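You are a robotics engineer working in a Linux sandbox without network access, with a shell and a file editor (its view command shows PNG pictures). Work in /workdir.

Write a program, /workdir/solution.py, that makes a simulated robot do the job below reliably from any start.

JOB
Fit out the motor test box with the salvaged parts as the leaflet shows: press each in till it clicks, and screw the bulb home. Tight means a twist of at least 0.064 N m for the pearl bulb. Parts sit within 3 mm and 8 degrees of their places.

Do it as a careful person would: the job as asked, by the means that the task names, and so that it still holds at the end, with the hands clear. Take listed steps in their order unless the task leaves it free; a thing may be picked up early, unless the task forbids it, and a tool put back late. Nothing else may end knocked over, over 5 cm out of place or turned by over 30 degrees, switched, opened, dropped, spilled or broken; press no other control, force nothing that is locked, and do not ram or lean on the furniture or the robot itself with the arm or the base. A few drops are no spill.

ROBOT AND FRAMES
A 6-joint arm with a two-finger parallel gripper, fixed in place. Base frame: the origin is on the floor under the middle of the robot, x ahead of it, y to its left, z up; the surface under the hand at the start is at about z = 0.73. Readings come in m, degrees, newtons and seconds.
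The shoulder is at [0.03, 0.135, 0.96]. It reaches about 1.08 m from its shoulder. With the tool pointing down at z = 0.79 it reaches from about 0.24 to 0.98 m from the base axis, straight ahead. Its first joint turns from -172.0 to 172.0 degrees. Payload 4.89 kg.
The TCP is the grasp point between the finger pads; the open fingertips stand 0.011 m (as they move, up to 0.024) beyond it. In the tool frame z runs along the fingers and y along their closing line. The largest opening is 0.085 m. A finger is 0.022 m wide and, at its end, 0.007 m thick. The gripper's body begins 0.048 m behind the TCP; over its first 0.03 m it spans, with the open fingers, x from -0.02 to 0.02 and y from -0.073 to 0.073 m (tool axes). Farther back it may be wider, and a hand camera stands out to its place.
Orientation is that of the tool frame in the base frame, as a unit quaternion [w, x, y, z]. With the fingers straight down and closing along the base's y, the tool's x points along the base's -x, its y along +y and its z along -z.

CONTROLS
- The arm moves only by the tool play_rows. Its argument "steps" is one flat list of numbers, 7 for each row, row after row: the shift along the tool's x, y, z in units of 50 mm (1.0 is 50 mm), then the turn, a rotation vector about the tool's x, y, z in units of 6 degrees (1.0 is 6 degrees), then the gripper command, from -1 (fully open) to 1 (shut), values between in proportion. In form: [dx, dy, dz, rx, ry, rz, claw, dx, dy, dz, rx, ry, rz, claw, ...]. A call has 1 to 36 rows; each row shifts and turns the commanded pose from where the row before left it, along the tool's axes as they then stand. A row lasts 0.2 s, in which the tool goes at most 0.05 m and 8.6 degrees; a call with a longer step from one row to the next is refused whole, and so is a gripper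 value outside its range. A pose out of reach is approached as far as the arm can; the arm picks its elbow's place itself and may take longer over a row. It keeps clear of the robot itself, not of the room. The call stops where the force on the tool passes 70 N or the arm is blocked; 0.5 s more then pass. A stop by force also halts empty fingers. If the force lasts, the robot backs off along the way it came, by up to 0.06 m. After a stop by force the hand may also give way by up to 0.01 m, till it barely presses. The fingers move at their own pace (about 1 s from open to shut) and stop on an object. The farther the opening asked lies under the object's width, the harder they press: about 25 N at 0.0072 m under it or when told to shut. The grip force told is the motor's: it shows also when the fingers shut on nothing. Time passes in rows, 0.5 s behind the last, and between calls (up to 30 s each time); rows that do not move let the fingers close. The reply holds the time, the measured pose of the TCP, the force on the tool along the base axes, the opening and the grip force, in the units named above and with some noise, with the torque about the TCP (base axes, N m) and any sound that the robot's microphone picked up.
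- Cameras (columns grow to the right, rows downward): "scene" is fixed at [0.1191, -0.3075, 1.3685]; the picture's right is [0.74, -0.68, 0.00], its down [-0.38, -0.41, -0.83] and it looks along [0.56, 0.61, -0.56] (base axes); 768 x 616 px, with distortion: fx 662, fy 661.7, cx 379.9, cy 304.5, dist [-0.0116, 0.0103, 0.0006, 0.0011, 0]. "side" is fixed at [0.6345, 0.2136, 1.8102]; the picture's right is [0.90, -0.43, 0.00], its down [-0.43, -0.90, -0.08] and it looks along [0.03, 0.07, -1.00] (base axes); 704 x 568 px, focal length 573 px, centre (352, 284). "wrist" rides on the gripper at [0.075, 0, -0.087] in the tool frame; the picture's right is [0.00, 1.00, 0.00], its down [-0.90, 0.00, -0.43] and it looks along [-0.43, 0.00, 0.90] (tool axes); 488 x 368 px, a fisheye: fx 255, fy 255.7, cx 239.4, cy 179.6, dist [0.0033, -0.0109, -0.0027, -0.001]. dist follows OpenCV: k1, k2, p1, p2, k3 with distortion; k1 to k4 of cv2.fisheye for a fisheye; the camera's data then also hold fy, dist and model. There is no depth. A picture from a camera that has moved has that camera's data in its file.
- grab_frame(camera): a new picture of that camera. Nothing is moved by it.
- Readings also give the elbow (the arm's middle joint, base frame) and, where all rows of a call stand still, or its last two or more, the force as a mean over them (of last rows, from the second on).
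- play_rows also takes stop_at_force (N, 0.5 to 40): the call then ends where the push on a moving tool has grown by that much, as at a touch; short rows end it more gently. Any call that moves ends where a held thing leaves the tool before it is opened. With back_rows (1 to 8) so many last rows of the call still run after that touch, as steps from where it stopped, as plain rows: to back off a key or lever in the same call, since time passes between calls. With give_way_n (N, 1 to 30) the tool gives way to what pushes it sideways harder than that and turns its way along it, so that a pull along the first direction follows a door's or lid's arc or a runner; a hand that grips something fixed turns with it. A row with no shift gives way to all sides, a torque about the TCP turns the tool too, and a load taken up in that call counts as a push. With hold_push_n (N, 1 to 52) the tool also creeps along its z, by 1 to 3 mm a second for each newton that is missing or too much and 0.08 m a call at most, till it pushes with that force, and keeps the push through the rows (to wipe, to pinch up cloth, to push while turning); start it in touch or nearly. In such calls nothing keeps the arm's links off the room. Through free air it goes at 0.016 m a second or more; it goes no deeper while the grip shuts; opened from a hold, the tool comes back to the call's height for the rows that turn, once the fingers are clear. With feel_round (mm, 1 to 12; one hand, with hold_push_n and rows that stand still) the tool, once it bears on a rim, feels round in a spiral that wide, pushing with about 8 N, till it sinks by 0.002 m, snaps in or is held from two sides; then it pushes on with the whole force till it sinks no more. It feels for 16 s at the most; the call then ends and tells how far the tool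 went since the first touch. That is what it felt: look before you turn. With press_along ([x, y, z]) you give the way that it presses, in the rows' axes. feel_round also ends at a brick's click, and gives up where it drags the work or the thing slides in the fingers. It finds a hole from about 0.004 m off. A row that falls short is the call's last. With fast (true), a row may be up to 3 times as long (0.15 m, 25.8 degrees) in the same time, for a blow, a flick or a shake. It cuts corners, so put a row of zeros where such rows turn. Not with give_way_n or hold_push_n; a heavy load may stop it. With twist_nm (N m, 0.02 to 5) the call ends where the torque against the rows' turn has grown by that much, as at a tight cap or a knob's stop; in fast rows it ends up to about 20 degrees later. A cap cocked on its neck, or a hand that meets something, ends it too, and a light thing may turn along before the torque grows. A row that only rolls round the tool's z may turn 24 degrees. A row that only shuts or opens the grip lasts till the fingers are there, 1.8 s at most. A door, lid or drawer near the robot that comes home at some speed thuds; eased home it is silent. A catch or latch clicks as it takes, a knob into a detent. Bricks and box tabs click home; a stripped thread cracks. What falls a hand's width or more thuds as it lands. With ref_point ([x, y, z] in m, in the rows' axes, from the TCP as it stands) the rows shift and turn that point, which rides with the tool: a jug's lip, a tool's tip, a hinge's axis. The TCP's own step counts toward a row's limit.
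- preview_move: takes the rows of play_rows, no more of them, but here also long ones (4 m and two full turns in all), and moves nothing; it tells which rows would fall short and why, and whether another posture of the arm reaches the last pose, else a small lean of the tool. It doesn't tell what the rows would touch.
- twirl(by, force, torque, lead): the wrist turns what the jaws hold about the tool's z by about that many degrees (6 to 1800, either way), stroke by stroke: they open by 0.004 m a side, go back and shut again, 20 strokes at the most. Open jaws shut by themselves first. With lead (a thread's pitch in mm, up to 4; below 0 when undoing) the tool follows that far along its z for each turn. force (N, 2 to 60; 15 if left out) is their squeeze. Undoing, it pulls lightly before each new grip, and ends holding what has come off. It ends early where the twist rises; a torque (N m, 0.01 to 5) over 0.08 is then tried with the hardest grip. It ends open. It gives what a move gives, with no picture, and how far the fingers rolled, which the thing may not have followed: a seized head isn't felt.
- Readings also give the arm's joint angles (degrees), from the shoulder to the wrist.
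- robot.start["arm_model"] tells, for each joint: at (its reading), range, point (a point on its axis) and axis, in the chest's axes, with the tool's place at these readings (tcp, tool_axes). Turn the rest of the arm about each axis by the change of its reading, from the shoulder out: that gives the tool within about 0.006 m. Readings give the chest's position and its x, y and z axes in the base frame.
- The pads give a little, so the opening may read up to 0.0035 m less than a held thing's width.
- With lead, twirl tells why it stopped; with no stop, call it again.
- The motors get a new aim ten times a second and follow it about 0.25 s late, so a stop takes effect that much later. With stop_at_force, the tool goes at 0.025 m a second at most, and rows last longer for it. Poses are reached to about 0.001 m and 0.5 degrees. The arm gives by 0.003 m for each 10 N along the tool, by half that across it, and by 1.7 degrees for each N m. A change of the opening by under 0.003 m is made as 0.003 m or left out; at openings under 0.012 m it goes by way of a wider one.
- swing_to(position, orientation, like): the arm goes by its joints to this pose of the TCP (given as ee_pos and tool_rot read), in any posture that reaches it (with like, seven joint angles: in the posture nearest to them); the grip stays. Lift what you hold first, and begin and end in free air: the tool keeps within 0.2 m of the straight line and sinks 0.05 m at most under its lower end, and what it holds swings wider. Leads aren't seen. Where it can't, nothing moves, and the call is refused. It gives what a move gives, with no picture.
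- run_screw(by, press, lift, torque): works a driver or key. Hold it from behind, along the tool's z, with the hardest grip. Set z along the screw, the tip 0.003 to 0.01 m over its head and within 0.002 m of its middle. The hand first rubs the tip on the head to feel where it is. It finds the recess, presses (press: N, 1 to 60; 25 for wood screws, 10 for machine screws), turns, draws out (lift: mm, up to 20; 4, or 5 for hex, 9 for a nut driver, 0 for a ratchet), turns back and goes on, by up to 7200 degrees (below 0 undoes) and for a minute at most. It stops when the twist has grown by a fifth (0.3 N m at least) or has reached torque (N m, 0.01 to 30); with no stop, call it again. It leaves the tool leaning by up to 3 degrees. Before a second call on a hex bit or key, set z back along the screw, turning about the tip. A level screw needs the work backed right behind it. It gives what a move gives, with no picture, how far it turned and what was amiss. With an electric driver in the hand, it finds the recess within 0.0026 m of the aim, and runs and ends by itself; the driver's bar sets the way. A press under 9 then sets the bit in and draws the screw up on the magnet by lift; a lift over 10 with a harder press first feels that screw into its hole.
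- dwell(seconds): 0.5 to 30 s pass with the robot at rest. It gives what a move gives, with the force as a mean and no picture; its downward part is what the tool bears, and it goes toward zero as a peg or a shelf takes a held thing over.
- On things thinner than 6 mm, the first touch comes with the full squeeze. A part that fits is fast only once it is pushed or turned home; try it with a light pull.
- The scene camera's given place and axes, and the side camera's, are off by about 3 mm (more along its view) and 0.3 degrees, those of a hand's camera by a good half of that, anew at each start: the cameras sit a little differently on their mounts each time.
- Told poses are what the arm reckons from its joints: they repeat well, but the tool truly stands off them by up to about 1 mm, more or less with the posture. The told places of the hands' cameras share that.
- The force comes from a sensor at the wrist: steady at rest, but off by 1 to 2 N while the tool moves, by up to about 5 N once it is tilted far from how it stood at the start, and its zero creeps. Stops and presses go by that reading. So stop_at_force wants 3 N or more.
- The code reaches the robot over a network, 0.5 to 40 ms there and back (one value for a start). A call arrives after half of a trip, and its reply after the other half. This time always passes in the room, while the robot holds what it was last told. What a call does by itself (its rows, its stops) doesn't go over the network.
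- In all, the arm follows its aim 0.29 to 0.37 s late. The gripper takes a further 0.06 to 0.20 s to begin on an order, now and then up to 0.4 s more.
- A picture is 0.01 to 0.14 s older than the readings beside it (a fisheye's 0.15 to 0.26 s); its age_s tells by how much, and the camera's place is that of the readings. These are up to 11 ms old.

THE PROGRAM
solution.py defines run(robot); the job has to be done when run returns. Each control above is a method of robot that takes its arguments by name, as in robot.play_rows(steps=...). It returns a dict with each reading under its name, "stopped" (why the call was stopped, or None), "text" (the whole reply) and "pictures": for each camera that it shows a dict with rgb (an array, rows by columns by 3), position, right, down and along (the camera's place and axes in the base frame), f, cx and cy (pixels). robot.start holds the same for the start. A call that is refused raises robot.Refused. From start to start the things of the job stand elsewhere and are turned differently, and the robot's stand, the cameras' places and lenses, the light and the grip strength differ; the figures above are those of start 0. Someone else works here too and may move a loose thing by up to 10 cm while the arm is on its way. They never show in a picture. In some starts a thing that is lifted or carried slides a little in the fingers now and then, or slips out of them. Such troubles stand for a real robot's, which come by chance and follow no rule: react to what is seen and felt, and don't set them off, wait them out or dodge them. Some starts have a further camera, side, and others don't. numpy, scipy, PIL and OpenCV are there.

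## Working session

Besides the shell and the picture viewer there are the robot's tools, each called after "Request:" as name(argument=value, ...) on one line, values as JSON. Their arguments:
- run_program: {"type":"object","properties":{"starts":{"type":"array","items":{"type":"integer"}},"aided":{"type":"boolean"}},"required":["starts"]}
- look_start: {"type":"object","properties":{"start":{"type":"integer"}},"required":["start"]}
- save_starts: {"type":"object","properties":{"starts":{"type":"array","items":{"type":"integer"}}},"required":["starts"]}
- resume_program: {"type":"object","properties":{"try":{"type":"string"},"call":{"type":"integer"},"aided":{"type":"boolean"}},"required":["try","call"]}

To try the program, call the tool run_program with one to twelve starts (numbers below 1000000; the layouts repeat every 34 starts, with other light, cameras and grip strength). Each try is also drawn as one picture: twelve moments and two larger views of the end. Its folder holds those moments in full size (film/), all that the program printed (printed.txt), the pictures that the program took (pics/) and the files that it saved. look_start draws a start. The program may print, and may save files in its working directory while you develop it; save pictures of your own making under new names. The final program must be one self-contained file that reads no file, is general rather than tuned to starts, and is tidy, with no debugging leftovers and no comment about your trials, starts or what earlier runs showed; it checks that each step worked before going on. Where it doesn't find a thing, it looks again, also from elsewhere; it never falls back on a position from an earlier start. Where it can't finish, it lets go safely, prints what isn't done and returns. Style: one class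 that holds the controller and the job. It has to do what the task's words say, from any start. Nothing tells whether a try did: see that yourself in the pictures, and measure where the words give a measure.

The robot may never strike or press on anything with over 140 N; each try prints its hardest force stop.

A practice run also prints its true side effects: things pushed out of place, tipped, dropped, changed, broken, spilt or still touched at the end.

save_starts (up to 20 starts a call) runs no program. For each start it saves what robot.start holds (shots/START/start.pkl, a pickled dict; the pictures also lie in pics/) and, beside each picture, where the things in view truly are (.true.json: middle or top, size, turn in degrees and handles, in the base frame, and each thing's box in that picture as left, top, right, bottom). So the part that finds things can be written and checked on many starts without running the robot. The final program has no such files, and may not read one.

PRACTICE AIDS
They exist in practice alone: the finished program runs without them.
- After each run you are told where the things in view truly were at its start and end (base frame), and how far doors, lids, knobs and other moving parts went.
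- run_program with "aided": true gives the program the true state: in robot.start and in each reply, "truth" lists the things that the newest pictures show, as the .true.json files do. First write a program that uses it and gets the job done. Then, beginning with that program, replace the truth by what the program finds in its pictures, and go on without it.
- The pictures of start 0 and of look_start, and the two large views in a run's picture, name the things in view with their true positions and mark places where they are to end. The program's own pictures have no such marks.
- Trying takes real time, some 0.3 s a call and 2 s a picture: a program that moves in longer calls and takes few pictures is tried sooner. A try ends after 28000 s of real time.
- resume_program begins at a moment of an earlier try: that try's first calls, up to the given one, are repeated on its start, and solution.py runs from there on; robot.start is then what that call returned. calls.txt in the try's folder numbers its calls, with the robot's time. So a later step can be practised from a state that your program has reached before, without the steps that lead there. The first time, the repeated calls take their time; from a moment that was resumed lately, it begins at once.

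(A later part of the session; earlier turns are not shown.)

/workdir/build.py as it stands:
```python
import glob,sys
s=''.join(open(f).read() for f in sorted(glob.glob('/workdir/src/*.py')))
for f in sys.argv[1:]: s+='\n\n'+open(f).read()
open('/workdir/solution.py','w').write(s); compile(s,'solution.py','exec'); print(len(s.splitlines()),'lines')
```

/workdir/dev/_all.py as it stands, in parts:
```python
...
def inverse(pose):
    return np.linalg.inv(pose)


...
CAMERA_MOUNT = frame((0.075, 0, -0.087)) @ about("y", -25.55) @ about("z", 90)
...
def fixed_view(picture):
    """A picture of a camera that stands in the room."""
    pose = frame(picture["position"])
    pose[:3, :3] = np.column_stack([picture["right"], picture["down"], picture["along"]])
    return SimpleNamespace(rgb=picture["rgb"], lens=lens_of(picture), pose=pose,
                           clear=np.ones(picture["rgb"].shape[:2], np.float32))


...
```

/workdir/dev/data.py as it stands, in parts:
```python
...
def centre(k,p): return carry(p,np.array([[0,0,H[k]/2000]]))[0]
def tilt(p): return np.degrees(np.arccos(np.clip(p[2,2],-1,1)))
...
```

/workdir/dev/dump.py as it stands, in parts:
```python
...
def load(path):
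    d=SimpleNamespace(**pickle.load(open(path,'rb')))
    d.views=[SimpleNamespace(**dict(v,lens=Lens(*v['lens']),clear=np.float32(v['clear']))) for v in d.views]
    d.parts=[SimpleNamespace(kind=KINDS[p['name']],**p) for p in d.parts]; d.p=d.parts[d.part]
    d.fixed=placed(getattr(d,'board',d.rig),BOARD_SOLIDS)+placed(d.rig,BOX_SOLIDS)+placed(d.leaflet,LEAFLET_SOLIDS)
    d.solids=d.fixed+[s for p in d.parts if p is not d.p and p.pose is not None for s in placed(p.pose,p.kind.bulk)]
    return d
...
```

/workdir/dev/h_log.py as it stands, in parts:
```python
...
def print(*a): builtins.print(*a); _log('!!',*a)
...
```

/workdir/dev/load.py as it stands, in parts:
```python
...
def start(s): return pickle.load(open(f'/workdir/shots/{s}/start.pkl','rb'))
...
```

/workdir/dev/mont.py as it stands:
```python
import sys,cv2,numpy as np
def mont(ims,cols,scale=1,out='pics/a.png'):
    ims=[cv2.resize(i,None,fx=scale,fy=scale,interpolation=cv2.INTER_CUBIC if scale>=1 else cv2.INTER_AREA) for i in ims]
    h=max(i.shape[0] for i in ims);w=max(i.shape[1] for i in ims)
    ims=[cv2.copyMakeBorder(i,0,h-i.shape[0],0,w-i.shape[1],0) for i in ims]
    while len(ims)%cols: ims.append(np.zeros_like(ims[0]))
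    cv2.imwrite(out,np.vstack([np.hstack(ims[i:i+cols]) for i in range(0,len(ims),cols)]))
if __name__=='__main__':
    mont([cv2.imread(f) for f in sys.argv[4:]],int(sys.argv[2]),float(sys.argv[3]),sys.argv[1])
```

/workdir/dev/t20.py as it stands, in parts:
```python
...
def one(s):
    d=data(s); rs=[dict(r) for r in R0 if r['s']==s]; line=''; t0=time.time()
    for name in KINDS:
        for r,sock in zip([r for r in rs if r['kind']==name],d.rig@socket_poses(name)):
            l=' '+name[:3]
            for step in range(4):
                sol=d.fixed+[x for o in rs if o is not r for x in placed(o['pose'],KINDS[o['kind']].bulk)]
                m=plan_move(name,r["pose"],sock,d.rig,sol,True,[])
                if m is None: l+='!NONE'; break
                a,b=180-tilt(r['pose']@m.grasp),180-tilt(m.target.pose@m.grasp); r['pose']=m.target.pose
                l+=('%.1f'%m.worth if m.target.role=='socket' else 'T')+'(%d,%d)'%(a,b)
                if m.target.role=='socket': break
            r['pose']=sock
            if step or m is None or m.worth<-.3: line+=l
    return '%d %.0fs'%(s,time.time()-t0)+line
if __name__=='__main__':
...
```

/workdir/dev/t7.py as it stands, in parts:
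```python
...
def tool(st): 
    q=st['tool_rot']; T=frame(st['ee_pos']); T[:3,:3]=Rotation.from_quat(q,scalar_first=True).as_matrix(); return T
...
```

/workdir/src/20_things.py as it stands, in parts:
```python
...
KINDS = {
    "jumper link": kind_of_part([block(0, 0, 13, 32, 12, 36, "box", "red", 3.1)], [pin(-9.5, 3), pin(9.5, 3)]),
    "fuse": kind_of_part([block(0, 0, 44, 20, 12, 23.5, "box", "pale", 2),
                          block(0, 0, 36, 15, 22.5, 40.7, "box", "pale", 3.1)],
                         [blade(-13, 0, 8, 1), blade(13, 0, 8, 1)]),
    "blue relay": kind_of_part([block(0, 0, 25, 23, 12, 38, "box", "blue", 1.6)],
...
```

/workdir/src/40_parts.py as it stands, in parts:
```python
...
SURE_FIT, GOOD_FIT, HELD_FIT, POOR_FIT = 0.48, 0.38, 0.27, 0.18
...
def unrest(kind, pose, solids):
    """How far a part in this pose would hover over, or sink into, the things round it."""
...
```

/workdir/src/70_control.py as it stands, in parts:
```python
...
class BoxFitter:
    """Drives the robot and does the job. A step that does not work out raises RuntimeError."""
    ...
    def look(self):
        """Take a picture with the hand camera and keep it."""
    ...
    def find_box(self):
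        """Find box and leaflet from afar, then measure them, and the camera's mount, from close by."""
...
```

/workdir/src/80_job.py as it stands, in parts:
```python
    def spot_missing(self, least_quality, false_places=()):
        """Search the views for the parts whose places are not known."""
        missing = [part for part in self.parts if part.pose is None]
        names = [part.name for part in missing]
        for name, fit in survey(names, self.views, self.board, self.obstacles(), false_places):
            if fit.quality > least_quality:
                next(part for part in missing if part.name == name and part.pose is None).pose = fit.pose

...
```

```bash
cd /workdir; cat dev/h_log.py; cat dev/t19.py; ls runs/039_start126/pics | sed -n '1,14p'; cat runs/039_start126/pics/00[1-9]_wrist.json | head -c 900
```

```text
import pickle,time,traceback,resource,builtins
np.set_printoptions(precision=1,suppress=True,linewidth=200)
_NAME={'porcelain fuse':'fuse','red jumper link':'jumper link','green pilot light':'pilot light','pearl bulb':'bulb'}
_H={'jumper link':36,'fuse':40.6,'blue relay':38,'black relay':40,'pilot light':46,'yellow capacitor':56,'grey capacitor':68,'bulb':71.5}
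_CAP=[2200]
class _Spy:
    def __init__(s,r): s.r=r; s.start=r.start; s.Refused=r.Refused; s.n=0; s.t=0; s.truth=[]; s.last={}; s.pics=0
    def __getattr__(s,name):
        def call(**k):
            if s.t>_CAP[0]: raise SystemError("time cap")
            rep=getattr(s.r,name)(**k); s.n+=1; s.t=rep.get('time',s.t)
            if name=='grab_frame': s.truth=rep.get('truth',[]); s.pics+=1
            else:
                s.last=rep
                if rep.get('heard') or 'hold_push_n' in k or name=='twirl' or rep['stopped']:
                    _log('     ',name,{a:b for a,b in k.items() if a not in('steps','press_along')},(rep['stopped'] or '')[:70],*[(a[-11:],rep[a]) for a in('heard','the tool went since the first touch','mean force','opening','fingers rolled') if a in rep])
            return rep
        return call
def _log(*a):
    with open('log.txt','a') as f: builtins.print('[%d %.0f p%d]'%(_R.n,_R.t,_R.pics),*a,file=f)
def print(*a): builtins.print(*a); _log('!!',*a)
def _true(part,pose):
    if pose is None: return None
    c=carry(pose,np.array([[0,0,_H[part.name]/2000]]))[0]
    T=[t for t in _R.truth if _NAME.get(t['name'],t['name'])==part.name]
    return min(T,key=lambda t:length(c-t['centre'])) if T else None
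def _err(part,pose):
    t=_true(part,pose)
    if t is None: return ''
    c=carry(pose,np.array([[0,0,_H[part.name]/2000]]))[0]; yaw=np.degrees(np.arctan2(-pose[1,1],-pose[0,1])); m=360 if part.kind.label else 180
    return 'ERR %s tilt %.0f/%d yaw %.0f'%((t['centre']-c)*1000,tilt_of(pose),t['tilt'],(t['yaw']-yaw+m/2)%m-m/2)
def _plain(v): return dict(rgb=v.rgb,lens=tuple(v.lens),tool=v.tool,pose=v.pose,clear=v.clear>0,balance=v.balance)
def _state(f): return dict(rig=f.box,board=f.board,leaflet=f.leaflet,mount=f.mount,aim=f.aim,tool=f.tool,claw=f.claw,opening=f.opening,parts=[{k:v for k,v in vars(p).items() if k!='kind'} for p in f.parts],held=[p is f.held for p in f.parts],truth=_R.truth,n=_R.n)
def _dump(f,tag,part,views,**k):
    pickle.dump(dict(_state(f),views=[_plain(v) for v in views],part=[p is part for p in f.parts].index(True),**k),open('%s_%03d.pkl'%(tag,_R.n),'wb'))
def _wrap(name,after=None,before=None):
    orig=getattr(BoxFitter,name)
    def w(self,*a,**k):
        b=before(self,*a) if before else None
        r=orig(self,*a,**k)
        if after: after(self,r,*a)
        return r
    setattr(BoxFitter,name,w)
def _rigpos(f,p): return (inverse(f.box)@p)[:3,3]*1000
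_glance=glance; _G=[None]
_gh=glance_in_hand
def glance_in_hand(*a,**k): _G[0]=_gh(*a,**k); _log('  in hand q%.2f shift %.1f'%(_G[0].quality,_G[0].shift*1000),_err(_F[0].held,a[2]),_err(_F[0].held,_G[0].pose) if _G[0].shift>.003 else ''); _dump(_F[0],'hand',_F[0].held,[a[1]],grip0=_F[0].held.grip); return _G[0]
_F=[None]
_wrap('__init__',lambda f,r,*a:_F.__setitem__(0,f))
_wrap('measure_box',lambda f,r,*a:_log('  box',r,(inverse(f.board)@f.box)[:3,3]*1000,'%.2f'%turn_of(inverse(f.board)@f.box)[2]))
def glance(*a,**k): _G[0]=_glance(*a,**k); return _G[0]
_wrap('advance',before=lambda f,p:(_log('==',p.name),_dump(f,'adv',p,[])))
_wrap('measure',lambda f,r,p:(_log('  measure',len(f.views),'views',r and 'q%.2f lead %.0f at %s %s'%(r.quality,r.lead,_rigpos(f,r.pose),_err(p,r.pose) or 'tilt %.0f'%tilt_of(r.pose))),len(f.views)==3 and r or _dump(f,'meas',p,f.views)))
_wrap('lies_there',lambda f,r,p:(_log('  lies_there',r,'q%.2f shift %.1f'%(_G[0].quality,_G[0].shift*1000),_err(p,p.pose)),_dump(f,'lies',p,f.views[-1:])))
_wrap('pick_up',before=lambda f,p,m:_log('  pick -> %s worth %.2f width %.0f lean %.0f,%.0f'%(m.target.role,m.worth,m.width*1000,180-tilt_of(p.pose@m.grasp),180-tilt_of(m.target.pose@m.grasp))))
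_wrap('sweep',before=lambda f,*a:_log('  sweep'))
_wrap('spot_missing',lambda f,r,*a:_log('  missing after survey',[p.name for p in f.parts if p.pose is None]),lambda f,*a:_dump(f,'surv',next(p for p in f.parts if p.pose is None),f.views))
for _n in('press_home','screw_home','put_aside','clear_way','nudge'): _wrap(_n,before=lambda f,*a,_n=_n:_log('  '+_n))
def run(robot):
    global _R
    cv2.setNumThreads(1); _R=_Spy(robot); t0=time.time()
    try: BoxFitter(_R).run()
    except Exception: print(traceback.format_exc()[-900:])
    print('sim %.0f real %.0f cpu %.0f mem %d'%(_R.t,time.time()-t0,time.process_time(),resource.getrusage(0).ru_maxrss/1024)); builtins.print(' '*1500)
def restore(robot,path):
    global _R
    cv2.setNumThreads(1); _R=_Spy(robot); d=pickle.load(open(path,'rb')); _R.n=d['n']
    _R.start=robot.dwell(seconds=.5); _R.n+=1; f=BoxFitter(_R)
    f.box=d['rig']
    for k in('leaflet','mount','aim','claw'): setattr(f,k,d[k])
    f.board=d.get('board',d['rig'])
    f.parts=[SimpleNamespace(kind=KINDS[p['name']],**dict({'misses':0},**p)) for p in d['parts']]
    f.held=f.parts[d['held'].index(True)] if any(d['held']) else None
    return f,f.parts[d['part']]
from data import *
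from multiprocessing import Pool
R0=pickle.load(open('dev/fit2.pkl','rb'))
def one(s):
    d=data(s); off=rigoff(d,s); t0=time.time(); log=[]; old=locate
    def spy(kind,*a):
        f=old(kind,*a); n=[k for k in KINDS if KINDS[k] is kind][0]
        if f: log.append((s,n,min(length(centre(n,f.pose)-t['centre']-off) for t in d.truth if t['kind']==n)*1000,f.quality,f.found,f))
        return f
    S.locate=spy; F=survey([t['kind'] for t in d.truth],d.views[:d.marks[0]],d.rig,d.fixed,()); S.locate=old
    return [l[:5]+(any(l[5] is f for _,f in F),) for l in log],time.time()-t0
if __name__=='__main__':
    R=Pool(2).map(one,range(34),1); print('time',np.mean([r[1] for r in R]),max(r[1] for r in R)); R=sum([r[0] for r in R],[])
    for k in KINDS:
        g=[r for r in R if r[1]==k and r[2]<3]; b=[r for r in R if r[1]==k and r[2]>20]
        print(k,len([r for r in g if r[5]]),'good q',np.percentile([r[3] for r in g],[0,10,50]).round(2),'found',np.percentile([r[4] for r in g],[0,10,50]).round(0),'false',len(b),[(round(float(r[3]),2),int(r[4])) for r in sorted(b,key=lambda r:-r[3])[:4]],'| chosen bad',[(r[0],int(r[2]),round(float(r[3]),2)) for r in R if r[1]==k and r[2]>=3 and r[5]])
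000_scene.json
000_scene.png
000_side.json
000_side.png
000_wrist.json
000_wrist.png
003_wrist.json
003_wrist.png
005_wrist.json
005_wrist.png
008_wrist.json
008_wrist.png
010_wrist.json
010_wrist.png
{"position": [0.6087, 0.2696, 1.0744], "right": [-0.0035, 1.0, -0.0014], "down": [0.9033, 0.0037, 0.429], "along": [0.429, 0.0002, -0.9033], "f": 255.0, "cx": 239.4, "cy": 179.6, "fy": 255.7, "dist": [0.0033, -0.0109, -0.0027, -0.001], "model": "fisheye", "age_s": 0.175}{"position": [0.7123, 0.2003, 1.012], "right": [0.9853, 0.1707, 0.0003], "down": [0.1705, -0.9838, 0.0571], "along": [0.0101, -0.0562, -0.9984], "f": 255.0, "cx": 239.4, "cy": 179.6, "fy": 255.7, "dist": [0.0033, -0.0109, -0.0027, -0.001], "model": "fisheye", "age_s": 0.186}{"position": [0.569, 0.2697, 0.96], "right": [0.0045, 1.0, 0.0011], "down": [0.6988, -0.004, 0.7153], "along": [0.7153, -0.0024, -0.6988], "f": 255.0, "cx": 239.4, "cy": 179.6, "fy": 255.7, "dist": [0.0033, -0.0109, -0.0027, -0.001], "model": "fisheye", "age_s": 0.155}
```

View /workdir/runs/039_start126/film.png

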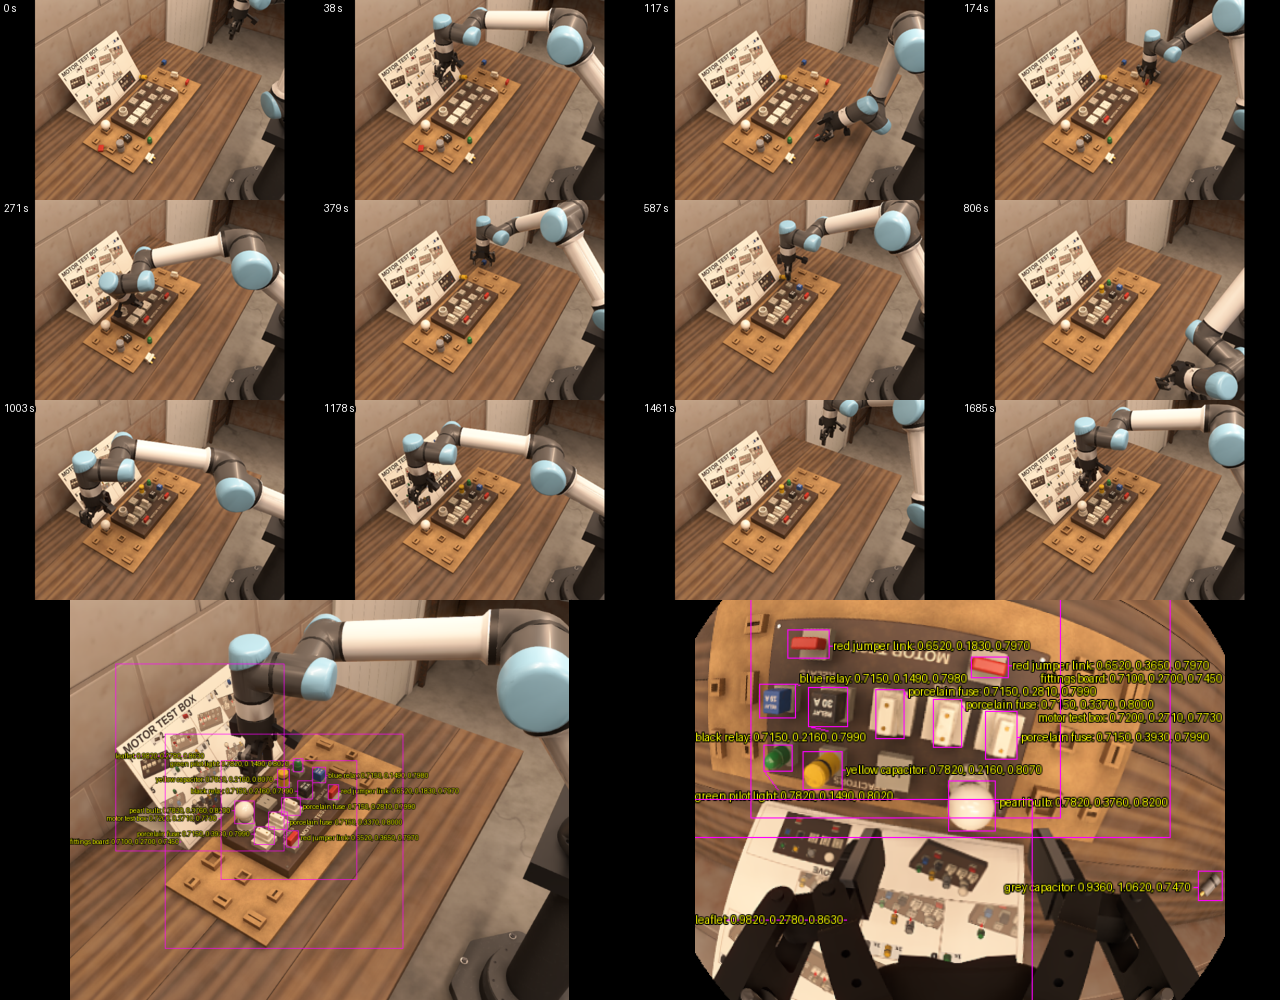

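```bash
cd /workdir && cat > dev/crop.py <<'EOF'
"""crop.py RUNDIR x y z t0 t1 [half_m]: contact sheet of the wrist pictures that show a point"""
import sys,json,glob,os,re,numpy as np,cv2
run=sys.argv[1]; P=np.array(list(map(float,sys.argv[2:5]))); t0,t1=map(float,sys.argv[5:7]); H=float(sys.argv[7]) if len(sys.argv)>7 else .1
T={int(l.split()[0]):float(l.split()[1]) for l in open(run+'/calls.txt') if l[0].isdigit()}
tiles=[]
for f in sorted(glob.glob(run+'/pics/*_wrist.json')):
    n=int(os.path.basename(f).split('_')[0]); t=T.get(n,0)
    if not t0<=t<=t1: continue
    d=json.load(open(f)); R=np.array([d['right'],d['down'],d['along']]); e=np.array(d['position'])
    a=(P-e)/np.linalg.norm(P-e)
    if a@R[2]<np.cos(.95): continue
    r=np.cross(a,[0,0,1.]); r/=np.linalg.norm(r); dn=np.cross(a,r); s=np.linspace(-H,H,240)
    pl=(P+s[:,None]*r+s[:,None,None]*dn-e)@R.T; rad=np.hypot(pl[...,0],pl[...,1])+1e-9; th=np.arctan2(rad,pl[...,2])
    px=(pl[...,:2]*(th/rad)[...,None]*d['f']+(d['cx'],d['cy'])).astype(np.float32)
    im=cv2.imread(f[:-4]+'png')
    if not(0<px[120,120,1]<im.shape[0]): continue
    tile=cv2.remap(im,px,None,cv2.INTER_CUBIC); cv2.putText(tile,'%d %.0fs'%(n,t),(3,14),0,.5,(0,255,255),1); tiles.append(tile)
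print(len(tiles))
if len(tiles)>20: tiles=[tiles[i] for i in np.linspace(0,len(tiles)-1,20).astype(int)]
while len(tiles)%5: tiles.append(tiles[0]*0)
cv2.imwrite('/tmp/sheet.png',np.vstack([np.hstack(tiles[i:i+5]) for i in range(0,len(tiles),5)]))
EOF
python3 dev/crop.py runs/039_start126 0.674 0.535 0.776 260 400 0.13
```

```text
3
```

View /tmp/sheet.png

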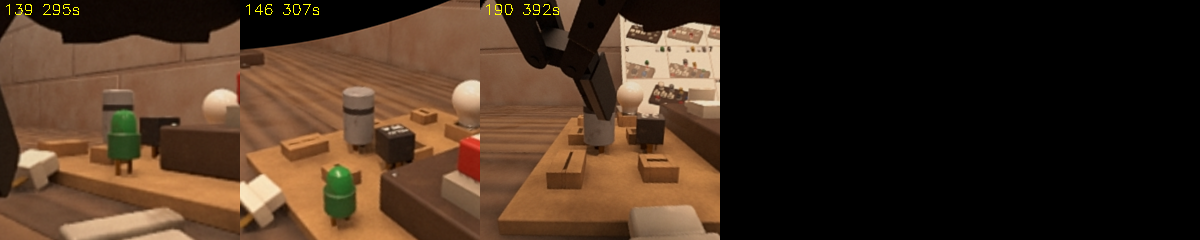

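```bash
cd /workdir && python3 dev/crop.py runs/039_start126 0.674 0.535 0.776 395 620 0.13
```

```text
16
```

View /tmp/sheet.png

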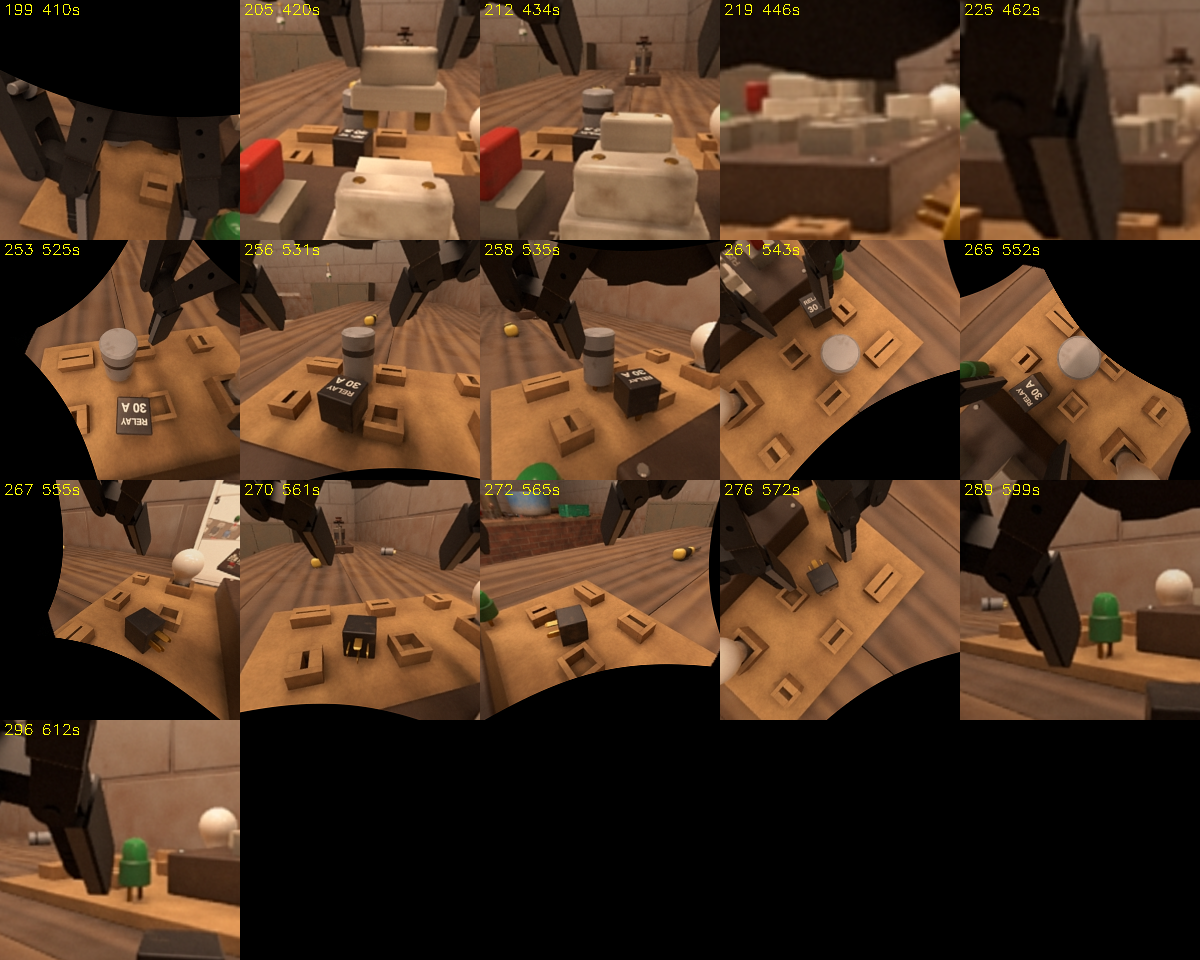

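```bash
cd /workdir && echo '_CAP[0]=720' > /tmp/cap.py && python3 build.py dev/h_log.py /tmp/cap.py && for n in 258 261 265 267; do cat runs/039_start126/pics/${n}_wrist.json | cut -c1-160; echo; done; sed -n 255,270p runs/039_start126/calls.txt
```

```text
1981 lines
{"position": [0.5873, 0.3895, 0.8478], "right": [-0.7085, 0.7057, -0.0006], "down": [0.3799, 0.3821, 0.8424], "along": [0.5947, 0.5966, -0.5388], "f": 255.0, "c

{"position": [0.6907, 0.5528, 0.91], "right": [0.9829, -0.1843, 0.0015], "down": [-0.167, -0.8868, 0.4308], "along": [-0.0781, -0.4237, -0.9025], "f": 255.0, "c

{"position": [0.677, 0.5319, 0.8759], "right": [1.0, -0.0008, -0.001], "down": [-0.0004, -0.9021, 0.4316], "along": [-0.0013, -0.4316, -0.9021], "f": 255.0, "cx

{"position": [0.587, 0.4807, 0.8464], "right": [0.0026, 1.0, 0.0033], "down": [0.3814, -0.0039, 0.9244], "along": [0.9244, -0.0011, -0.3814], "f": 255.0, "cx": 

255 530.9 s play_rows
256 530.9 s grab_frame
257 533.5 s play_rows
258 535.0 s play_rows
259 537.6 s play_rows
260 543.3 s play_rows
261 543.3 s grab_frame
262 544.9 s play_rows
263 546.1 s play_rows
264 548.9 s play_rows
265 551.6 s play_rows
266 553.8 s play_rows
267 555.3 s play_rows
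268 555.3 s grab_frame
269 556.9 s play_rows
270 560.8 s play_rows
```

Request:
run_program(starts=[126,127], aided=true)

```text
start 126: the program ran to its end; ended at 723 s after 351 calls; force stops 0; side effects: none; picture: runs/040_start126/film.png
truly, at the start (base frame, m): porcelain fuse middle [0.662, 0.081, 0.752], turned -110.0 degrees; porcelain fuse middle [0.544, 0.498, 0.742], turned 5.0 degrees; porcelain fuse middle [0.721, -0.02, 0.764], turned -77.0 degrees; black relay middle [0.678, 0.479, 0.762], turned 169.0 degrees; blue relay middle [0.846, -0.105, 0.742], turned 0.0 degrees; grey capacitor middle [0.674, 0.535, 0.776], turned -158.0 degrees; yellow capacitor middle [0.866, 0.078, 0.751], turned -102.0 degrees; green pilot light middle [0.588, 0.434, 0.765], turned -179.0 degrees; red jumper link middle [0.751, 0.574, 0.748], turned -56.0 degrees; red jumper link middle [0.63, -0.004, 0.76], turned 96.0 degrees; pearl bulb middle [0.8, 0.485, 0.778], turned -90.0 degrees
truly, at the end (base frame, m): porcelain fuse middle [0.715, 0.337, 0.8], turned 90.0 degrees; porcelain fuse middle [0.715, 0.393, 0.799], turned 90.0 degrees; porcelain fuse middle [0.715, 0.281, 0.799], turned -90.0 degrees; black relay middle [0.715, 0.216, 0.799], turned -90.0 degrees; blue relay middle [0.715, 0.149, 0.798], turned -90.0 degrees; grey capacitor middle [0.782, 0.291, 0.813], turned -91.0 degrees; yellow capacitor middle [0.782, 0.216, 0.807], turned -90.0 degrees; green pilot light middle [0.782, 0.148, 0.802], turned -90.0 degrees; red jumper link middle [0.652, 0.364, 0.797], turned -90.0 degrees; red jumper link middle [0.652, 0.182, 0.797], turned 90.0 degrees; pearl bulb middle [0.782, 0.376, 0.827], turned -90.0 degrees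; motor test box middle [0.72, 0.271, 0.773], turned -90.0 degrees; fittings board middle [0.71, 0.27, 0.745], turned -90.0 degrees; leaflet middle [0.982, 0.278, 0.863], turned -89.0 degrees
olution.py", line 1944, in w
    r=orig(self,*a,**k)
  File "solution.py", line 1838, in advance
    certain = self.inspect(part)
  File "solution.py", line 1556, in inspect
    fit = self.measure(part)
  File "solution.py", line 1944, in w
    r=orig(self,*a,**k)
  File "solution.py", line 1518, in measure
    self.look_at(middle_of(kind, pose) + lattice((-0.01, 0.01), (-0.01, 0.01), [0]), solids)
    ~~~~~~~~~~~~^^^^^^^^^^^^^^^^^^^^^^^^^^^^^^^^^^^^^^^^^^^^^^^^^^^^^^^^^^^^^^^^^^^^^^^^^^^^
  File "solution.py", line 1441, in look_at
    self.look()
    ~~~~~~~~~^^
  File "solution.py", line 1401, in look
    picture = self.robot.grab_frame(camera="wrist")["pictures"]["wrist"]
              ~~~~~~~~~~~~~~~~~~~~~^^^^^^^^^^^^^^^^
  File "solution.py", line 1914, in call
    if s.t>_CAP[0]: raise SystemError("time cap")
                    ^^^^^^^^^^^^^^^^^^^^^^^^^^^^^
SystemError: time cap

sim 723 real 560 cpu 68 mem 326

start 127: the program ran to its end; ended at 720 s after 405 calls; force stops 0; side effects: none; picture: runs/040_start127/film.png
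truly, at the start (base frame, m): porcelain fuse middle [0.677, 0.473, 0.743], turned -111.0 degrees; porcelain fuse middle [0.116, 0.532, 0.74], turned -116.0 degrees; porcelain fuse middle [0.722, 0.296, 0.752], turned -143.0 degrees; black relay middle [0.544, 0.616, 0.754], turned 47.0 degrees; blue relay middle [0.627, 0.271, 0.761], turned -154.0 degrees; grey capacitor middle [0.33, 0.824, 0.764], turned 73.0 degrees; yellow capacitor middle [0.599, 0.38, 0.755], turned -44.0 degrees; green pilot light middle [0.26, 0.505, 0.765], turned 160.0 degrees; red jumper link middle [0.267, 0.616, 0.76], turned -39.0 degrees; red jumper link middle [0.552, 0.235, 0.76], turned 46.0 degrees; pearl bulb middle [0.394, 0.713, 0.778], turned -81.0 degrees; motor test box middle [0.46, 0.488, 0.773], turned -45.0 degrees; fittings board middle [0.453, 0.481, 0.745], turned -45.0 degrees; leaflet middle [0.643, 0.672, 0.863], turned -45.0 degrees
truly, at the end (base frame, m): porcelain fuse middle [0.37, 0.571, 0.799], turned 135.0 degrees; porcelain fuse middle [0.449, 0.492, 0.8], turned -45.0 degrees; porcelain fuse middle [0.41, 0.531, 0.799], turned -45.0 degrees; black relay middle [0.544, 0.616, 0.754], turned 48.0 degrees; blue relay middle [0.543, 0.398, 0.798], turned -45.0 degrees; grey capacitor middle [0.33, 0.824, 0.764], turned 73.0 degrees; yellow capacitor middle [0.6, 0.38, 0.755], turned -44.0 degrees; green pilot light middle [0.26, 0.505, 0.765], turned 160.0 degrees; red jumper link middle [0.345, 0.506, 0.797], turned -45.0 degrees; red jumper link middle [0.474, 0.378, 0.797], turned -45.0 degrees; pearl bulb middle [0.394, 0.714, 0.778], turned -81.0 degrees; motor test box middle [0.46, 0.488, 0.773], turned -45.0 degrees; fittings board middle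 [0.453, 0.481, 0.745], turned -45.0 degrees
black relay: it was not found
black relay: it was not found
ep(*arguments)
    ~~~~^^^^^^^^^^^^
  File "solution.py", line 1944, in w
    r=orig(self,*a,**k)
  File "solution.py", line 1838, in advance
    certain = self.inspect(part)
  File "solution.py", line 1552, in inspect
    self.sweep(OUTSKIRTS)
    ~~~~~~~~~~^^^^^^^^^^^
  File "solution.py", line 1944, in w
    r=orig(self,*a,**k)
  File "solution.py", line 1454, in sweep
    self.look_from(self.board @ frame((x, y, 0.2)) @ DOWN)
    ~~~~~~~~~~~~~~^^^^^^^^^^^^^^^^^^^^^^^^^^^^^^^^^^^^^^^^
  File "solution.py", line 1421, in look_from
    self.look()
    ~~~~~~~~~^^
  File "solution.py", line 1401, in look
    picture = self.robot.grab_frame(camera="wrist")["pictures"]["wrist"]
              ~~~~~~~~~~~~~~~~~~~~~^^^^^^^^^^^^^^^^
  File "solution.py", line 1914, in call
    if s.t>_CAP[0]: raise SystemError("time cap")
                    ^^^^^^^^^^^^^^^^^^^^^^^^^^^^^
SystemError: time cap

sim 720 real 568 cpu 98 mem 238
```

```bash
cd /workdir && python3 build.py && head -8 runs/040_start126/log.txt | cut -c1-200; grep -n -A8 "== black" runs/040_start126/log.txt | cut -c1-200 | head -14; echo; head -6 runs/040_start127/log.txt | cut -c1-200;  grep -A40 -m1 "== black" runs/040_start127/log.txt | cut -c1-200; cat dev/dump.py; ls runs/039_start126/pics | grep -c wrist.png; grep -c grab runs/039_start126/calls.txt
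```

```text
1902 lines
[8 17 p4]   box True [-1.4  0.5 -0.5] 0.13
[8 17 p4]   sweep
[26 38 p13]   box True [-0.1 -0.  -0. ] -0.09
[26 38 p13]   missing after survey []
[26 38 p13] == jumper link
[32 71 p16]   measure 3 views q0.65 lead 100 at [ 16.2 293.1  18.6] ERR [0.6 0.3 0. ] tilt 90/90 yaw -0
[32 71 p16]   pick -> table worth -0.96 width 32 lean 0,0
[35 79 p17]   lies_there True q0.51 shift 0.2 ERR [0.6 0.3 0. ] tilt 90/90 yaw -0
66:[208 430 p57] == black relay
67-[216 446 p60]   measure 3 views q0.65 lead 100 at [-41.7 209.   12.2] ERR [ 0.3 -0.4  0.4] tilt 0/0 yaw -0
68-[216 446 p60]   pick -> socket worth 1.01 width 29 lean 0,0
69-[220 459 p61]   lies_there True q0.59 shift 0.2 ERR [ 0.3 -0.4  0.4] tilt 0/0 yaw -0
70-[225 471 p62]   in hand q0.51 shift 0.3 ERR [0.3 0.8 0.4] tilt 0/1 yaw -0 
71-[228 476 p62]       play_rows {'hold_push_n': 8}  ('mean force', [-1.09, -0.49, 5.33]) ('opening', 0.0292)
72-[229 479 p62]       play_rows {'hold_push_n': 28}  ('heard', 'snap') ('mean force', [-3.4, -2.45, 22.58]) ('opening', 0.0289)
73-[232 483 p63]   lies_there True q0.43 shift 0.3 ERR [0.4 0.5 0.6] tilt 0/0 yaw -0
74-[232 483 p63] == pilot light

[8 15 p4]   box True [-0.7 -2.9 -0.4] 0.17
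[8 15 p4]   sweep
[26 36 p13]   box True [-0. -0. -0.] -0.14
[26 36 p13]   missing after survey ['black relay']
[26 36 p13] == jumper link
[32 65 p16]   measure 3 views q0.69 lead 100 at [-45.9 226.8  12.6] ERR [ 1.   0.1 -0.2] tilt 0/0 yaw 0
[261 503 p83] == black relay
[269 518 p86]   measure 3 views None
[269 518 p86]   missing after survey ['black relay']
[278 537 p90]   sweep
[296 558 p99]   missing after survey ['black relay']
[296 558 p99]   sweep
[316 585 p109]   missing after survey ['black relay']
[316 585 p109] !! black relay: it was not found
[317 594 p109] == black relay
[326 608 p113]   sweep
[345 630 p122]   missing after survey ['black relay']
[345 630 p122]   sweep
[365 657 p132]   missing after survey ['black relay']
[365 657 p132] !! black relay: it was not found
[366 665 p132] == black relay
[374 679 p136]   sweep
[394 702 p145]   missing after survey ['black relay']
[394 702 p145]   sweep
[405 720 p150] !! ep(*arguments)
    ~~~~^^^^^^^^^^^^
  File "solution.py", line 1944, in w
    r=orig(self,*a,**k)
  File "solution.py", line 1838, in advance
    certain = self.inspect(part)
  File "solution.py", line 1552, in inspect
    self.sweep(OUTSKIRTS)
    ~~~~~~~~~~^^^^^^^^^^^
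  File "solution.py", line 1944, in w
    r=orig(self,*a,**k)
  File "solution.py", line 1454, in sweep
    self.look_from(self.board @ frame((x, y, 0.2)) @ DOWN)
    ~~~~~~~~~~~~~~^^^^^^^^^^^^^^^^^^^^^^^^^^^^^^^^^^^^^^^^
  File "solution.py", line 1421, in look_from
    self.look()
    ~~~~~~~~~^^
  File "solution.py", line 1401, in look
    picture = self.robot.grab_frame(camera="wrist")["pictures"]["wrist"]
              ~~~~~~~~~~~~~~~~~~~~~^^^^^^^^^^^^^^^^
  File "solution.py", line 1914, in call
    if s.t>_CAP[0]: raise SystemError("time cap")
                    ^^^^^^^^^^^^^^^^^^^^^^^^^^^^^
from data import *
def load(path):
    d=SimpleNamespace(**pickle.load(open(path,'rb')))
    d.views=[SimpleNamespace(**dict(v,lens=Lens(*v['lens']),clear=np.float32(v['clear']))) for v in d.views]
    d.parts=[SimpleNamespace(kind=KINDS[p['name']],**p) for p in d.parts]; d.p=d.parts[d.part]
    d.fixed=placed(getattr(d,'board',d.rig),BOARD_SOLIDS)+placed(d.rig,BOX_SOLIDS)+placed(d.leaflet,LEAFLET_SOLIDS)
    d.solids=d.fixed+[s for p in d.parts if p is not d.p and p.pose is not None for s in placed(p.pose,p.kind.bulk)]
    return d
def true_of(d,pose):
    c=centre(d.p.name,pose); T=[t for t in d.truth if NAME.get(t['name'],t['name'])==d.p.name]
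    return min(T,key=lambda t:length(c-t['centre'])) if T else None
339
338
```

```bash
cd /workdir && cat dev/data.py | head -40; cat dev/base.py | head -20; python3 - <<'EOF'
import glob,os
run='runs/039_start126'
g=[l.split()[:2] for l in open(run+'/calls.txt') if 'grab' in l]
p=sorted(glob.glob(run+'/pics/*_wrist.png'),key=lambda f:int(os.path.basename(f).split('_')[0]))[1:]
for a,b in zip(g,p):
    n=int(os.path.basename(b).split('_')[0])
    if 245<n<280: print(a,n)
EOF
sed -n 222,245p runs/039_start126/calls.txt
```

```text
from load import *
NAME={'porcelain fuse':'fuse','red jumper link':'jumper link','green pilot light':'pilot light','pearl bulb':'bulb'}
def data(s,cal=True):
    d=pickle.load(open(sorted(glob.glob(f'/workdir/runs/0[01][0189]_start{s}/data.pkl'))[0],'rb'))
    d['views']=[SimpleNamespace(rgb=v['rgb'],lens=Lens(*v['lens']),tool=v['tool'],pose=v['pose'],clear=d['clear']) for v in d['views']]
    for k in('truth','end'):
        d[k+'_all']=d[k]
        d[k]=[dict(t,kind=NAME.get(t['name'],t['name'])) for t in d[k] if t['size'][0]<.1 and 'screw' not in t['name']]
    if cal:
        d['rig'],d['mount']=pickle.load(open('/workdir/dev/calib.pkl','rb'))[s]
        d['fixed']=placed(d['rig'],BOARD_SOLIDS+BOX_SOLIDS)+placed(d['leaflet'],LEAFLET_SOLIDS)
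        for v in d['views']:
            v.pose=v.tool@d['mount']
            if hasattr(S,'white_balance'): v.balance=white_balance(v,d['fixed'])
    return SimpleNamespace(**d)
def crop(v,c,n=160,res=.0005):
    eye=v.pose[:3,3]; z=unit(c-eye); up=UP if abs(z[2])<.97 else -v.pose[:3,1]
    x=unit(np.cross(z,up)); y=np.cross(z,x); g=(np.arange(n)-(n-1)/2)*res
    px=project(v.lens,v.pose,c+g[None,:,None]*x+g[:,None,None]*y)
    return sample(v.rgb,px,cv2.INTER_CUBIC),sample(v.clear,px)
def near_views(d,c,k=6):
    out=[]
    for v in d.views:
        if sample(v.clear,project(v.lens,v.pose,c+lattice(*[[-.012,.012]]*3))[None]).min()>.9: out.append(v)
    return sorted(out,key=lambda v:length(v.pose[:3,3]-c))[:k]
H={'jumper link':36,'fuse':40.6,'blue relay':38,'black relay':40,'pilot light':46,'yellow capacitor':56,'grey capacitor':68,'bulb':71.5}
def centre(k,p): return carry(p,np.array([[0,0,H[k]/2000]]))[0]
def tilt(p): return np.degrees(np.arccos(np.clip(p[2,2],-1,1)))
def tyaw(p): return np.degrees(np.arctan2(-p[1,1],-p[0,1]))
def rigoff(d,s):
    b={t['name']:t for t in d.truth_all+d.end_all+truth0(s)}['motor test box']; return d.rig[:3,3]-(*b['centre'][:2],.73)
def show(patch,solids=(),ev=None,k=1.5,cut=35,off=(0,0)):
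    im=np.clip(patch.rgb,0,255).astype(np.uint8) if ev is None else np.dstack([np.uint8(patch.evidence[ev]*127+128)]*3)
    im=big(im,k)
    if len(solids):
        pts=outline(patch,placed(frame(patch.pose[:3,:2]@np.array(off,float)),solids),.0015)[0]
        for u in (patch_pixels(patch,pts)+.5)*k-.5:
            x,y=np.round(u).astype(int)
            if 0<=x<len(im) and 0<=y<len(im): im[y,x]=(255,255,0)
    c=int(cut*k); return im[c:len(im)-c,c:len(im)-c].copy()
import numpy as np, time, pickle, cv2
from scipy.spatial.transform import Rotation as Rot
np.set_printoptions(precision=4,suppress=True,linewidth=200)
def q2R(q): return Rot.from_quat([q[1],q[2],q[3],q[0]]).as_matrix()
def rv(v): return Rot.from_rotvec(v).as_matrix()
def Rz(d): return rv([0,0,np.radians(d)])
def Ry(d): return rv([0,np.radians(d),0])
def Rx(d): return rv([np.radians(d),0,0])
DOWN=np.diag([-1.,1,-1])
CAMP=np.array([0.075,0,-0.087]); CAMA=np.array([-0.432,0,0.902])
class B:
    def __init__(s,robot):
        s.r=robot; s.up(robot.start); s.log=[]
    def up(s,o):
        s.o=o; s.p=np.array(o['ee_pos']); s.R=q2R(o['tool_rot']); return o
    g=-1
    def go(s,p,R=None,step=0.04,ang=7,**kw):
        R=s.R if R is None else R
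        p=np.array(p,float)
        w=Rot.from_matrix(s.R.T@R).as_rotvec()
['214', '434.9'] 250
['217', '441.0'] 253
['219', '445.9'] 256
['221', '449.7'] 258
['224', '459.2'] 261
['228', '465.0'] 265
['230', '469.2'] 267
['232', '473.1'] 270
['234', '479.6'] 272
['238', '493.1'] 276
222 453.4 s play_rows
223 459.2 s play_rows
224 459.2 s grab_frame
225 461.8 s play_rows
226 463.4 s play_rows
227 464.9 s play_rows
228 465.0 s grab_frame
229 469.2 s play_rows
230 469.2 s grab_frame
231 473.1 s play_rows
232 473.1 s grab_frame
233 479.6 s play_rows
234 479.6 s grab_frame
235 483.3 s play_rows
236 491.3 s play_rows
237 493.0 s play_rows
238 493.1 s grab_frame
239 495.6 s play_rows
240 497.0 s play_rows
241 499.5 s play_rows
242 505.3 s play_rows
243 508.4 s play_rows
244 509.7 s play_rows
245 511.1 s play_rows
```

```bash
cd /workdir && export OMP_NUM_THREADS=1 OPENBLAS_NUM_THREADS=1 && cat dev/load.py && cat > dev/replay.py <<'EOF'
"""rebuild the initial views of any run from its pics"""
from dump import *
import json,os
def pics(run,cam='wrist'):
    for f in sorted(glob.glob(run+'/pics/*_%s.json'%cam),key=lambda f:int(os.path.basename(f).split('_')[0])):
        yield dict(json.load(open(f)),rgb=cv2.imread(f[:-4]+'png')[...,::-1].copy())
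def fitter(run,count=13):
    P=pics(run); start=dict(ee_pos=(0,0,1),tool_rot=(0,0,1,0),opening=.085,ft_force=0,ft_torque=0,pictures=dict(wrist=next(P)))
    for c in('scene','side'):
        for p in pics(run,c): start['pictures'][c]=p; break
    cur=[None]
    f=BoxFitter(SimpleNamespace(start=start,Refused=KeyError,grab_frame=lambda camera:dict(pictures=dict(wrist=cur[0]))))
    def look_from(tool=None):
        cur[0]=next(P); f.tool=fixed_view(cur[0]).pose@inverse(CAMERA_MOUNT); f.tool[:3,:3]=Rotation.from_matrix(f.tool[:3,:3]).as_matrix(); f.look()
    f.look_from=look_from; f.find_box(); return f
EOF
cat > dev/t50.py <<'EOF'
from replay import *
import sys
old=locate
def spy(kind,views,middle,*a):
    f=old(kind,views,middle,*a); n=[k for k in KINDS if KINDS[k] is kind][0]
    print('  ',n,middle.round(3),f and (centre(n,f.pose).round(3),'q%.2f tilt %.0f unrest %.1f'%(f.quality,tilt(f.pose),1000*unrest(kind,f.pose,a[0]))))
    return f
S.locate=spy
np.set_printoptions(precision=3)
for run in sys.argv[1:]:
    f=fitter('runs/'+run); f.spot_missing(POOR_FIT); print(run,[p.name for p in f.parts if p.pose is None])
EOF
python3 dev/t50.py 039_start126 039_start127
```

```text
import glob,sys,os,pickle,json,time
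sys.path.insert(0,'/workdir/dev')
_src=''.join(open(f).read() for f in sorted(glob.glob('/workdir/src/*.py')))
open('/workdir/dev/_all.py','w').write(_src)
import _all as S
from _all import *
from mont import mont
np.set_printoptions(precision=4,suppress=True,linewidth=200)
cv2.setNumThreads(1)
def start(s): return pickle.load(open(f'/workdir/shots/{s}/start.pkl','rb'))
def truth0(s):
    seen={}
    for c in ('scene','side','wrist'):
        for t in json.load(open(f'/workdir/shots/{s}/pics/000_{c}.true.json'))['things']: seen[(t['name'],tuple(t['centre']))]=t
    return list(seen.values())
def wire(im,view,solids,col=(255,255,0),k=1,off=(0,0)):
    for s in solids:
        if s.form=='box':
            c=lattice(*[[-1,1]]*3); segs=[np.linspace(a,b,12) for i,a in enumerate(c) for b in c[:i] if np.abs(a-b).sum()==2]
        else:
            a=np.linspace(0,2*np.pi,30); segs=[np.c_[np.cos(a),np.sin(a),0*a+z] for z in ((-1,1) if s.form=='rod' else (0,))]
        for g in segs:
            uv=(project(view.lens,view.pose,carry(s.pose,g*s.half))-off+.5)*k-.5
            cv2.polylines(im,[np.round(uv*8).astype(np.int32)],False,col,1,cv2.LINE_AA,3)
def big(rgb,k): return cv2.resize(np.ascontiguousarray(rgb[...,::-1]),None,fx=k,fy=k,interpolation=cv2.INTER_CUBIC)
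   yellow capacitor [0.865 0.077 0.75 ] (array([0.865, 0.078, 0.75 ]), 'q0.41 tilt 114 unrest 0.3')
   pilot light [0.587 0.434 0.768] (array([0.587, 0.434, 0.765]), 'q0.54 tilt 0 unrest 0.0')
   blue relay [ 0.843 -0.11   0.749] (array([ 0.845, -0.105,  0.742]), 'q0.49 tilt 90 unrest 0.0')
   jumper link [0.752 0.574 0.757] (array([0.75 , 0.574, 0.748]), 'q0.53 tilt 91 unrest 0.0')
   jumper link [ 0.629 -0.003  0.767] (array([ 0.629, -0.004,  0.759]), 'q0.55 tilt 0 unrest 0.0')
   bulb [0.662 0.087 0.76 ] (array([0.673, 0.093, 0.749]), 'q0.19 tilt 80 unrest 10.4')
   bulb [ 0.721 -0.02   0.771] (array([ 0.71 , -0.011,  0.767]), 'q0.17 tilt 98 unrest 7.3')
   bulb [0.671 0.535 0.792] (array([0.664, 0.543, 0.777]), 'q0.13 tilt 63 unrest 0.0')
   bulb [0.797 0.484 0.792] (array([0.798, 0.485, 0.778]), 'q0.55 tilt 0 unrest 0.0')
   grey capacitor [0.662 0.087 0.76 ] (array([0.647, 0.094, 0.752]), 'q0.24 tilt 96 unrest 7.2')
   grey capacitor [ 0.721 -0.02   0.771] (array([ 0.735, -0.022,  0.763]), 'q0.18 tilt 74 unrest 2.6')
   grey capacitor [0.671 0.535 0.792] (array([0.672, 0.535, 0.775]), 'q0.50 tilt 0 unrest 0.0')
   black relay [0.674 0.477 0.77 ] (array([0.677, 0.479, 0.761]), 'q0.52 tilt 0 unrest 0.0')
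   fuse [0.662 0.087 0.76 ] (array([0.661, 0.081, 0.752]), 'q0.51 tilt 98 unrest 0.0')
   fuse [ 0.721 -0.02   0.771] (array([ 0.72 , -0.02 ,  0.764]), 'q0.57 tilt 0 unrest 0.0')
   fuse [0.546 0.497 0.752] (array([0.542, 0.497, 0.742]), 'q0.52 tilt 67 unrest 0.0')
039_start126 []
   yellow capacitor [0.598 0.381 0.759] (array([0.599, 0.381, 0.754]), 'q0.58 tilt 90 unrest 0.0')
   pilot light [0.259 0.505 0.768] (array([0.26 , 0.505, 0.765]), 'q0.56 tilt 0 unrest 0.0')
   blue relay [0.625 0.271 0.769] (array([0.627, 0.272, 0.761]), 'q0.53 tilt 0 unrest 0.0')
   jumper link [0.266 0.616 0.766] (array([0.266, 0.616, 0.759]), 'q0.57 tilt 0 unrest 0.0')
   jumper link [0.552 0.236 0.766] (array([0.552, 0.236, 0.76 ]), 'q0.56 tilt 0 unrest 0.0')
   bulb [0.726 0.298 0.756] (array([0.721, 0.311, 0.748]), 'q0.21 tilt 84 unrest 9.7')
   bulb [0.329 0.823 0.781] (array([0.32 , 0.813, 0.766]), 'q0.13 tilt 69 unrest 0.0')
   bulb [0.392 0.712 0.794] (array([0.393, 0.714, 0.778]), 'q0.48 tilt 0 unrest 0.0')
   grey capacitor [0.726 0.298 0.756] (array([0.721, 0.311, 0.745]), 'q0.24 tilt 93 unrest 10.5')
   grey capacitor [0.329 0.823 0.781] (array([0.329, 0.824, 0.764]), 'q0.52 tilt 0 unrest 0.0')
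   black relay [-0.039  0.791  0.821] None
   black relay [0.543 0.609 0.745] (array([0.543, 0.615, 0.73 ]), 'q0.22 tilt 65 unrest 18.2')
   black relay [0.478 0.853 0.819] (array([0.489, 0.856, 0.81 ]), 'q0.18 tilt 119 unrest 28.0')
   black relay [0.86  0.547 0.769] (array([0.859, 0.549, 0.76 ]), 'q0.13 tilt 41 unrest 7.4')
   black relay [0.508 0.892 0.779] (array([0.501, 0.882, 0.779]), 'q0.14 tilt 27 unrest 25.9')
   black relay [0.872 0.578 0.744] None
   fuse [0.726 0.298 0.756] (array([0.722, 0.297, 0.752]), 'q0.52 tilt 97 unrest 0.0')
   fuse [0.115 0.527 0.751] (array([0.116, 0.532, 0.74 ]), 'q0.54 tilt 97 unrest 0.0')
   fuse [0.674 0.473 0.75 ] (array([0.677, 0.474, 0.742]), 'q0.44 tilt 90 unrest 0.0')
039_start127 ['black relay']
```

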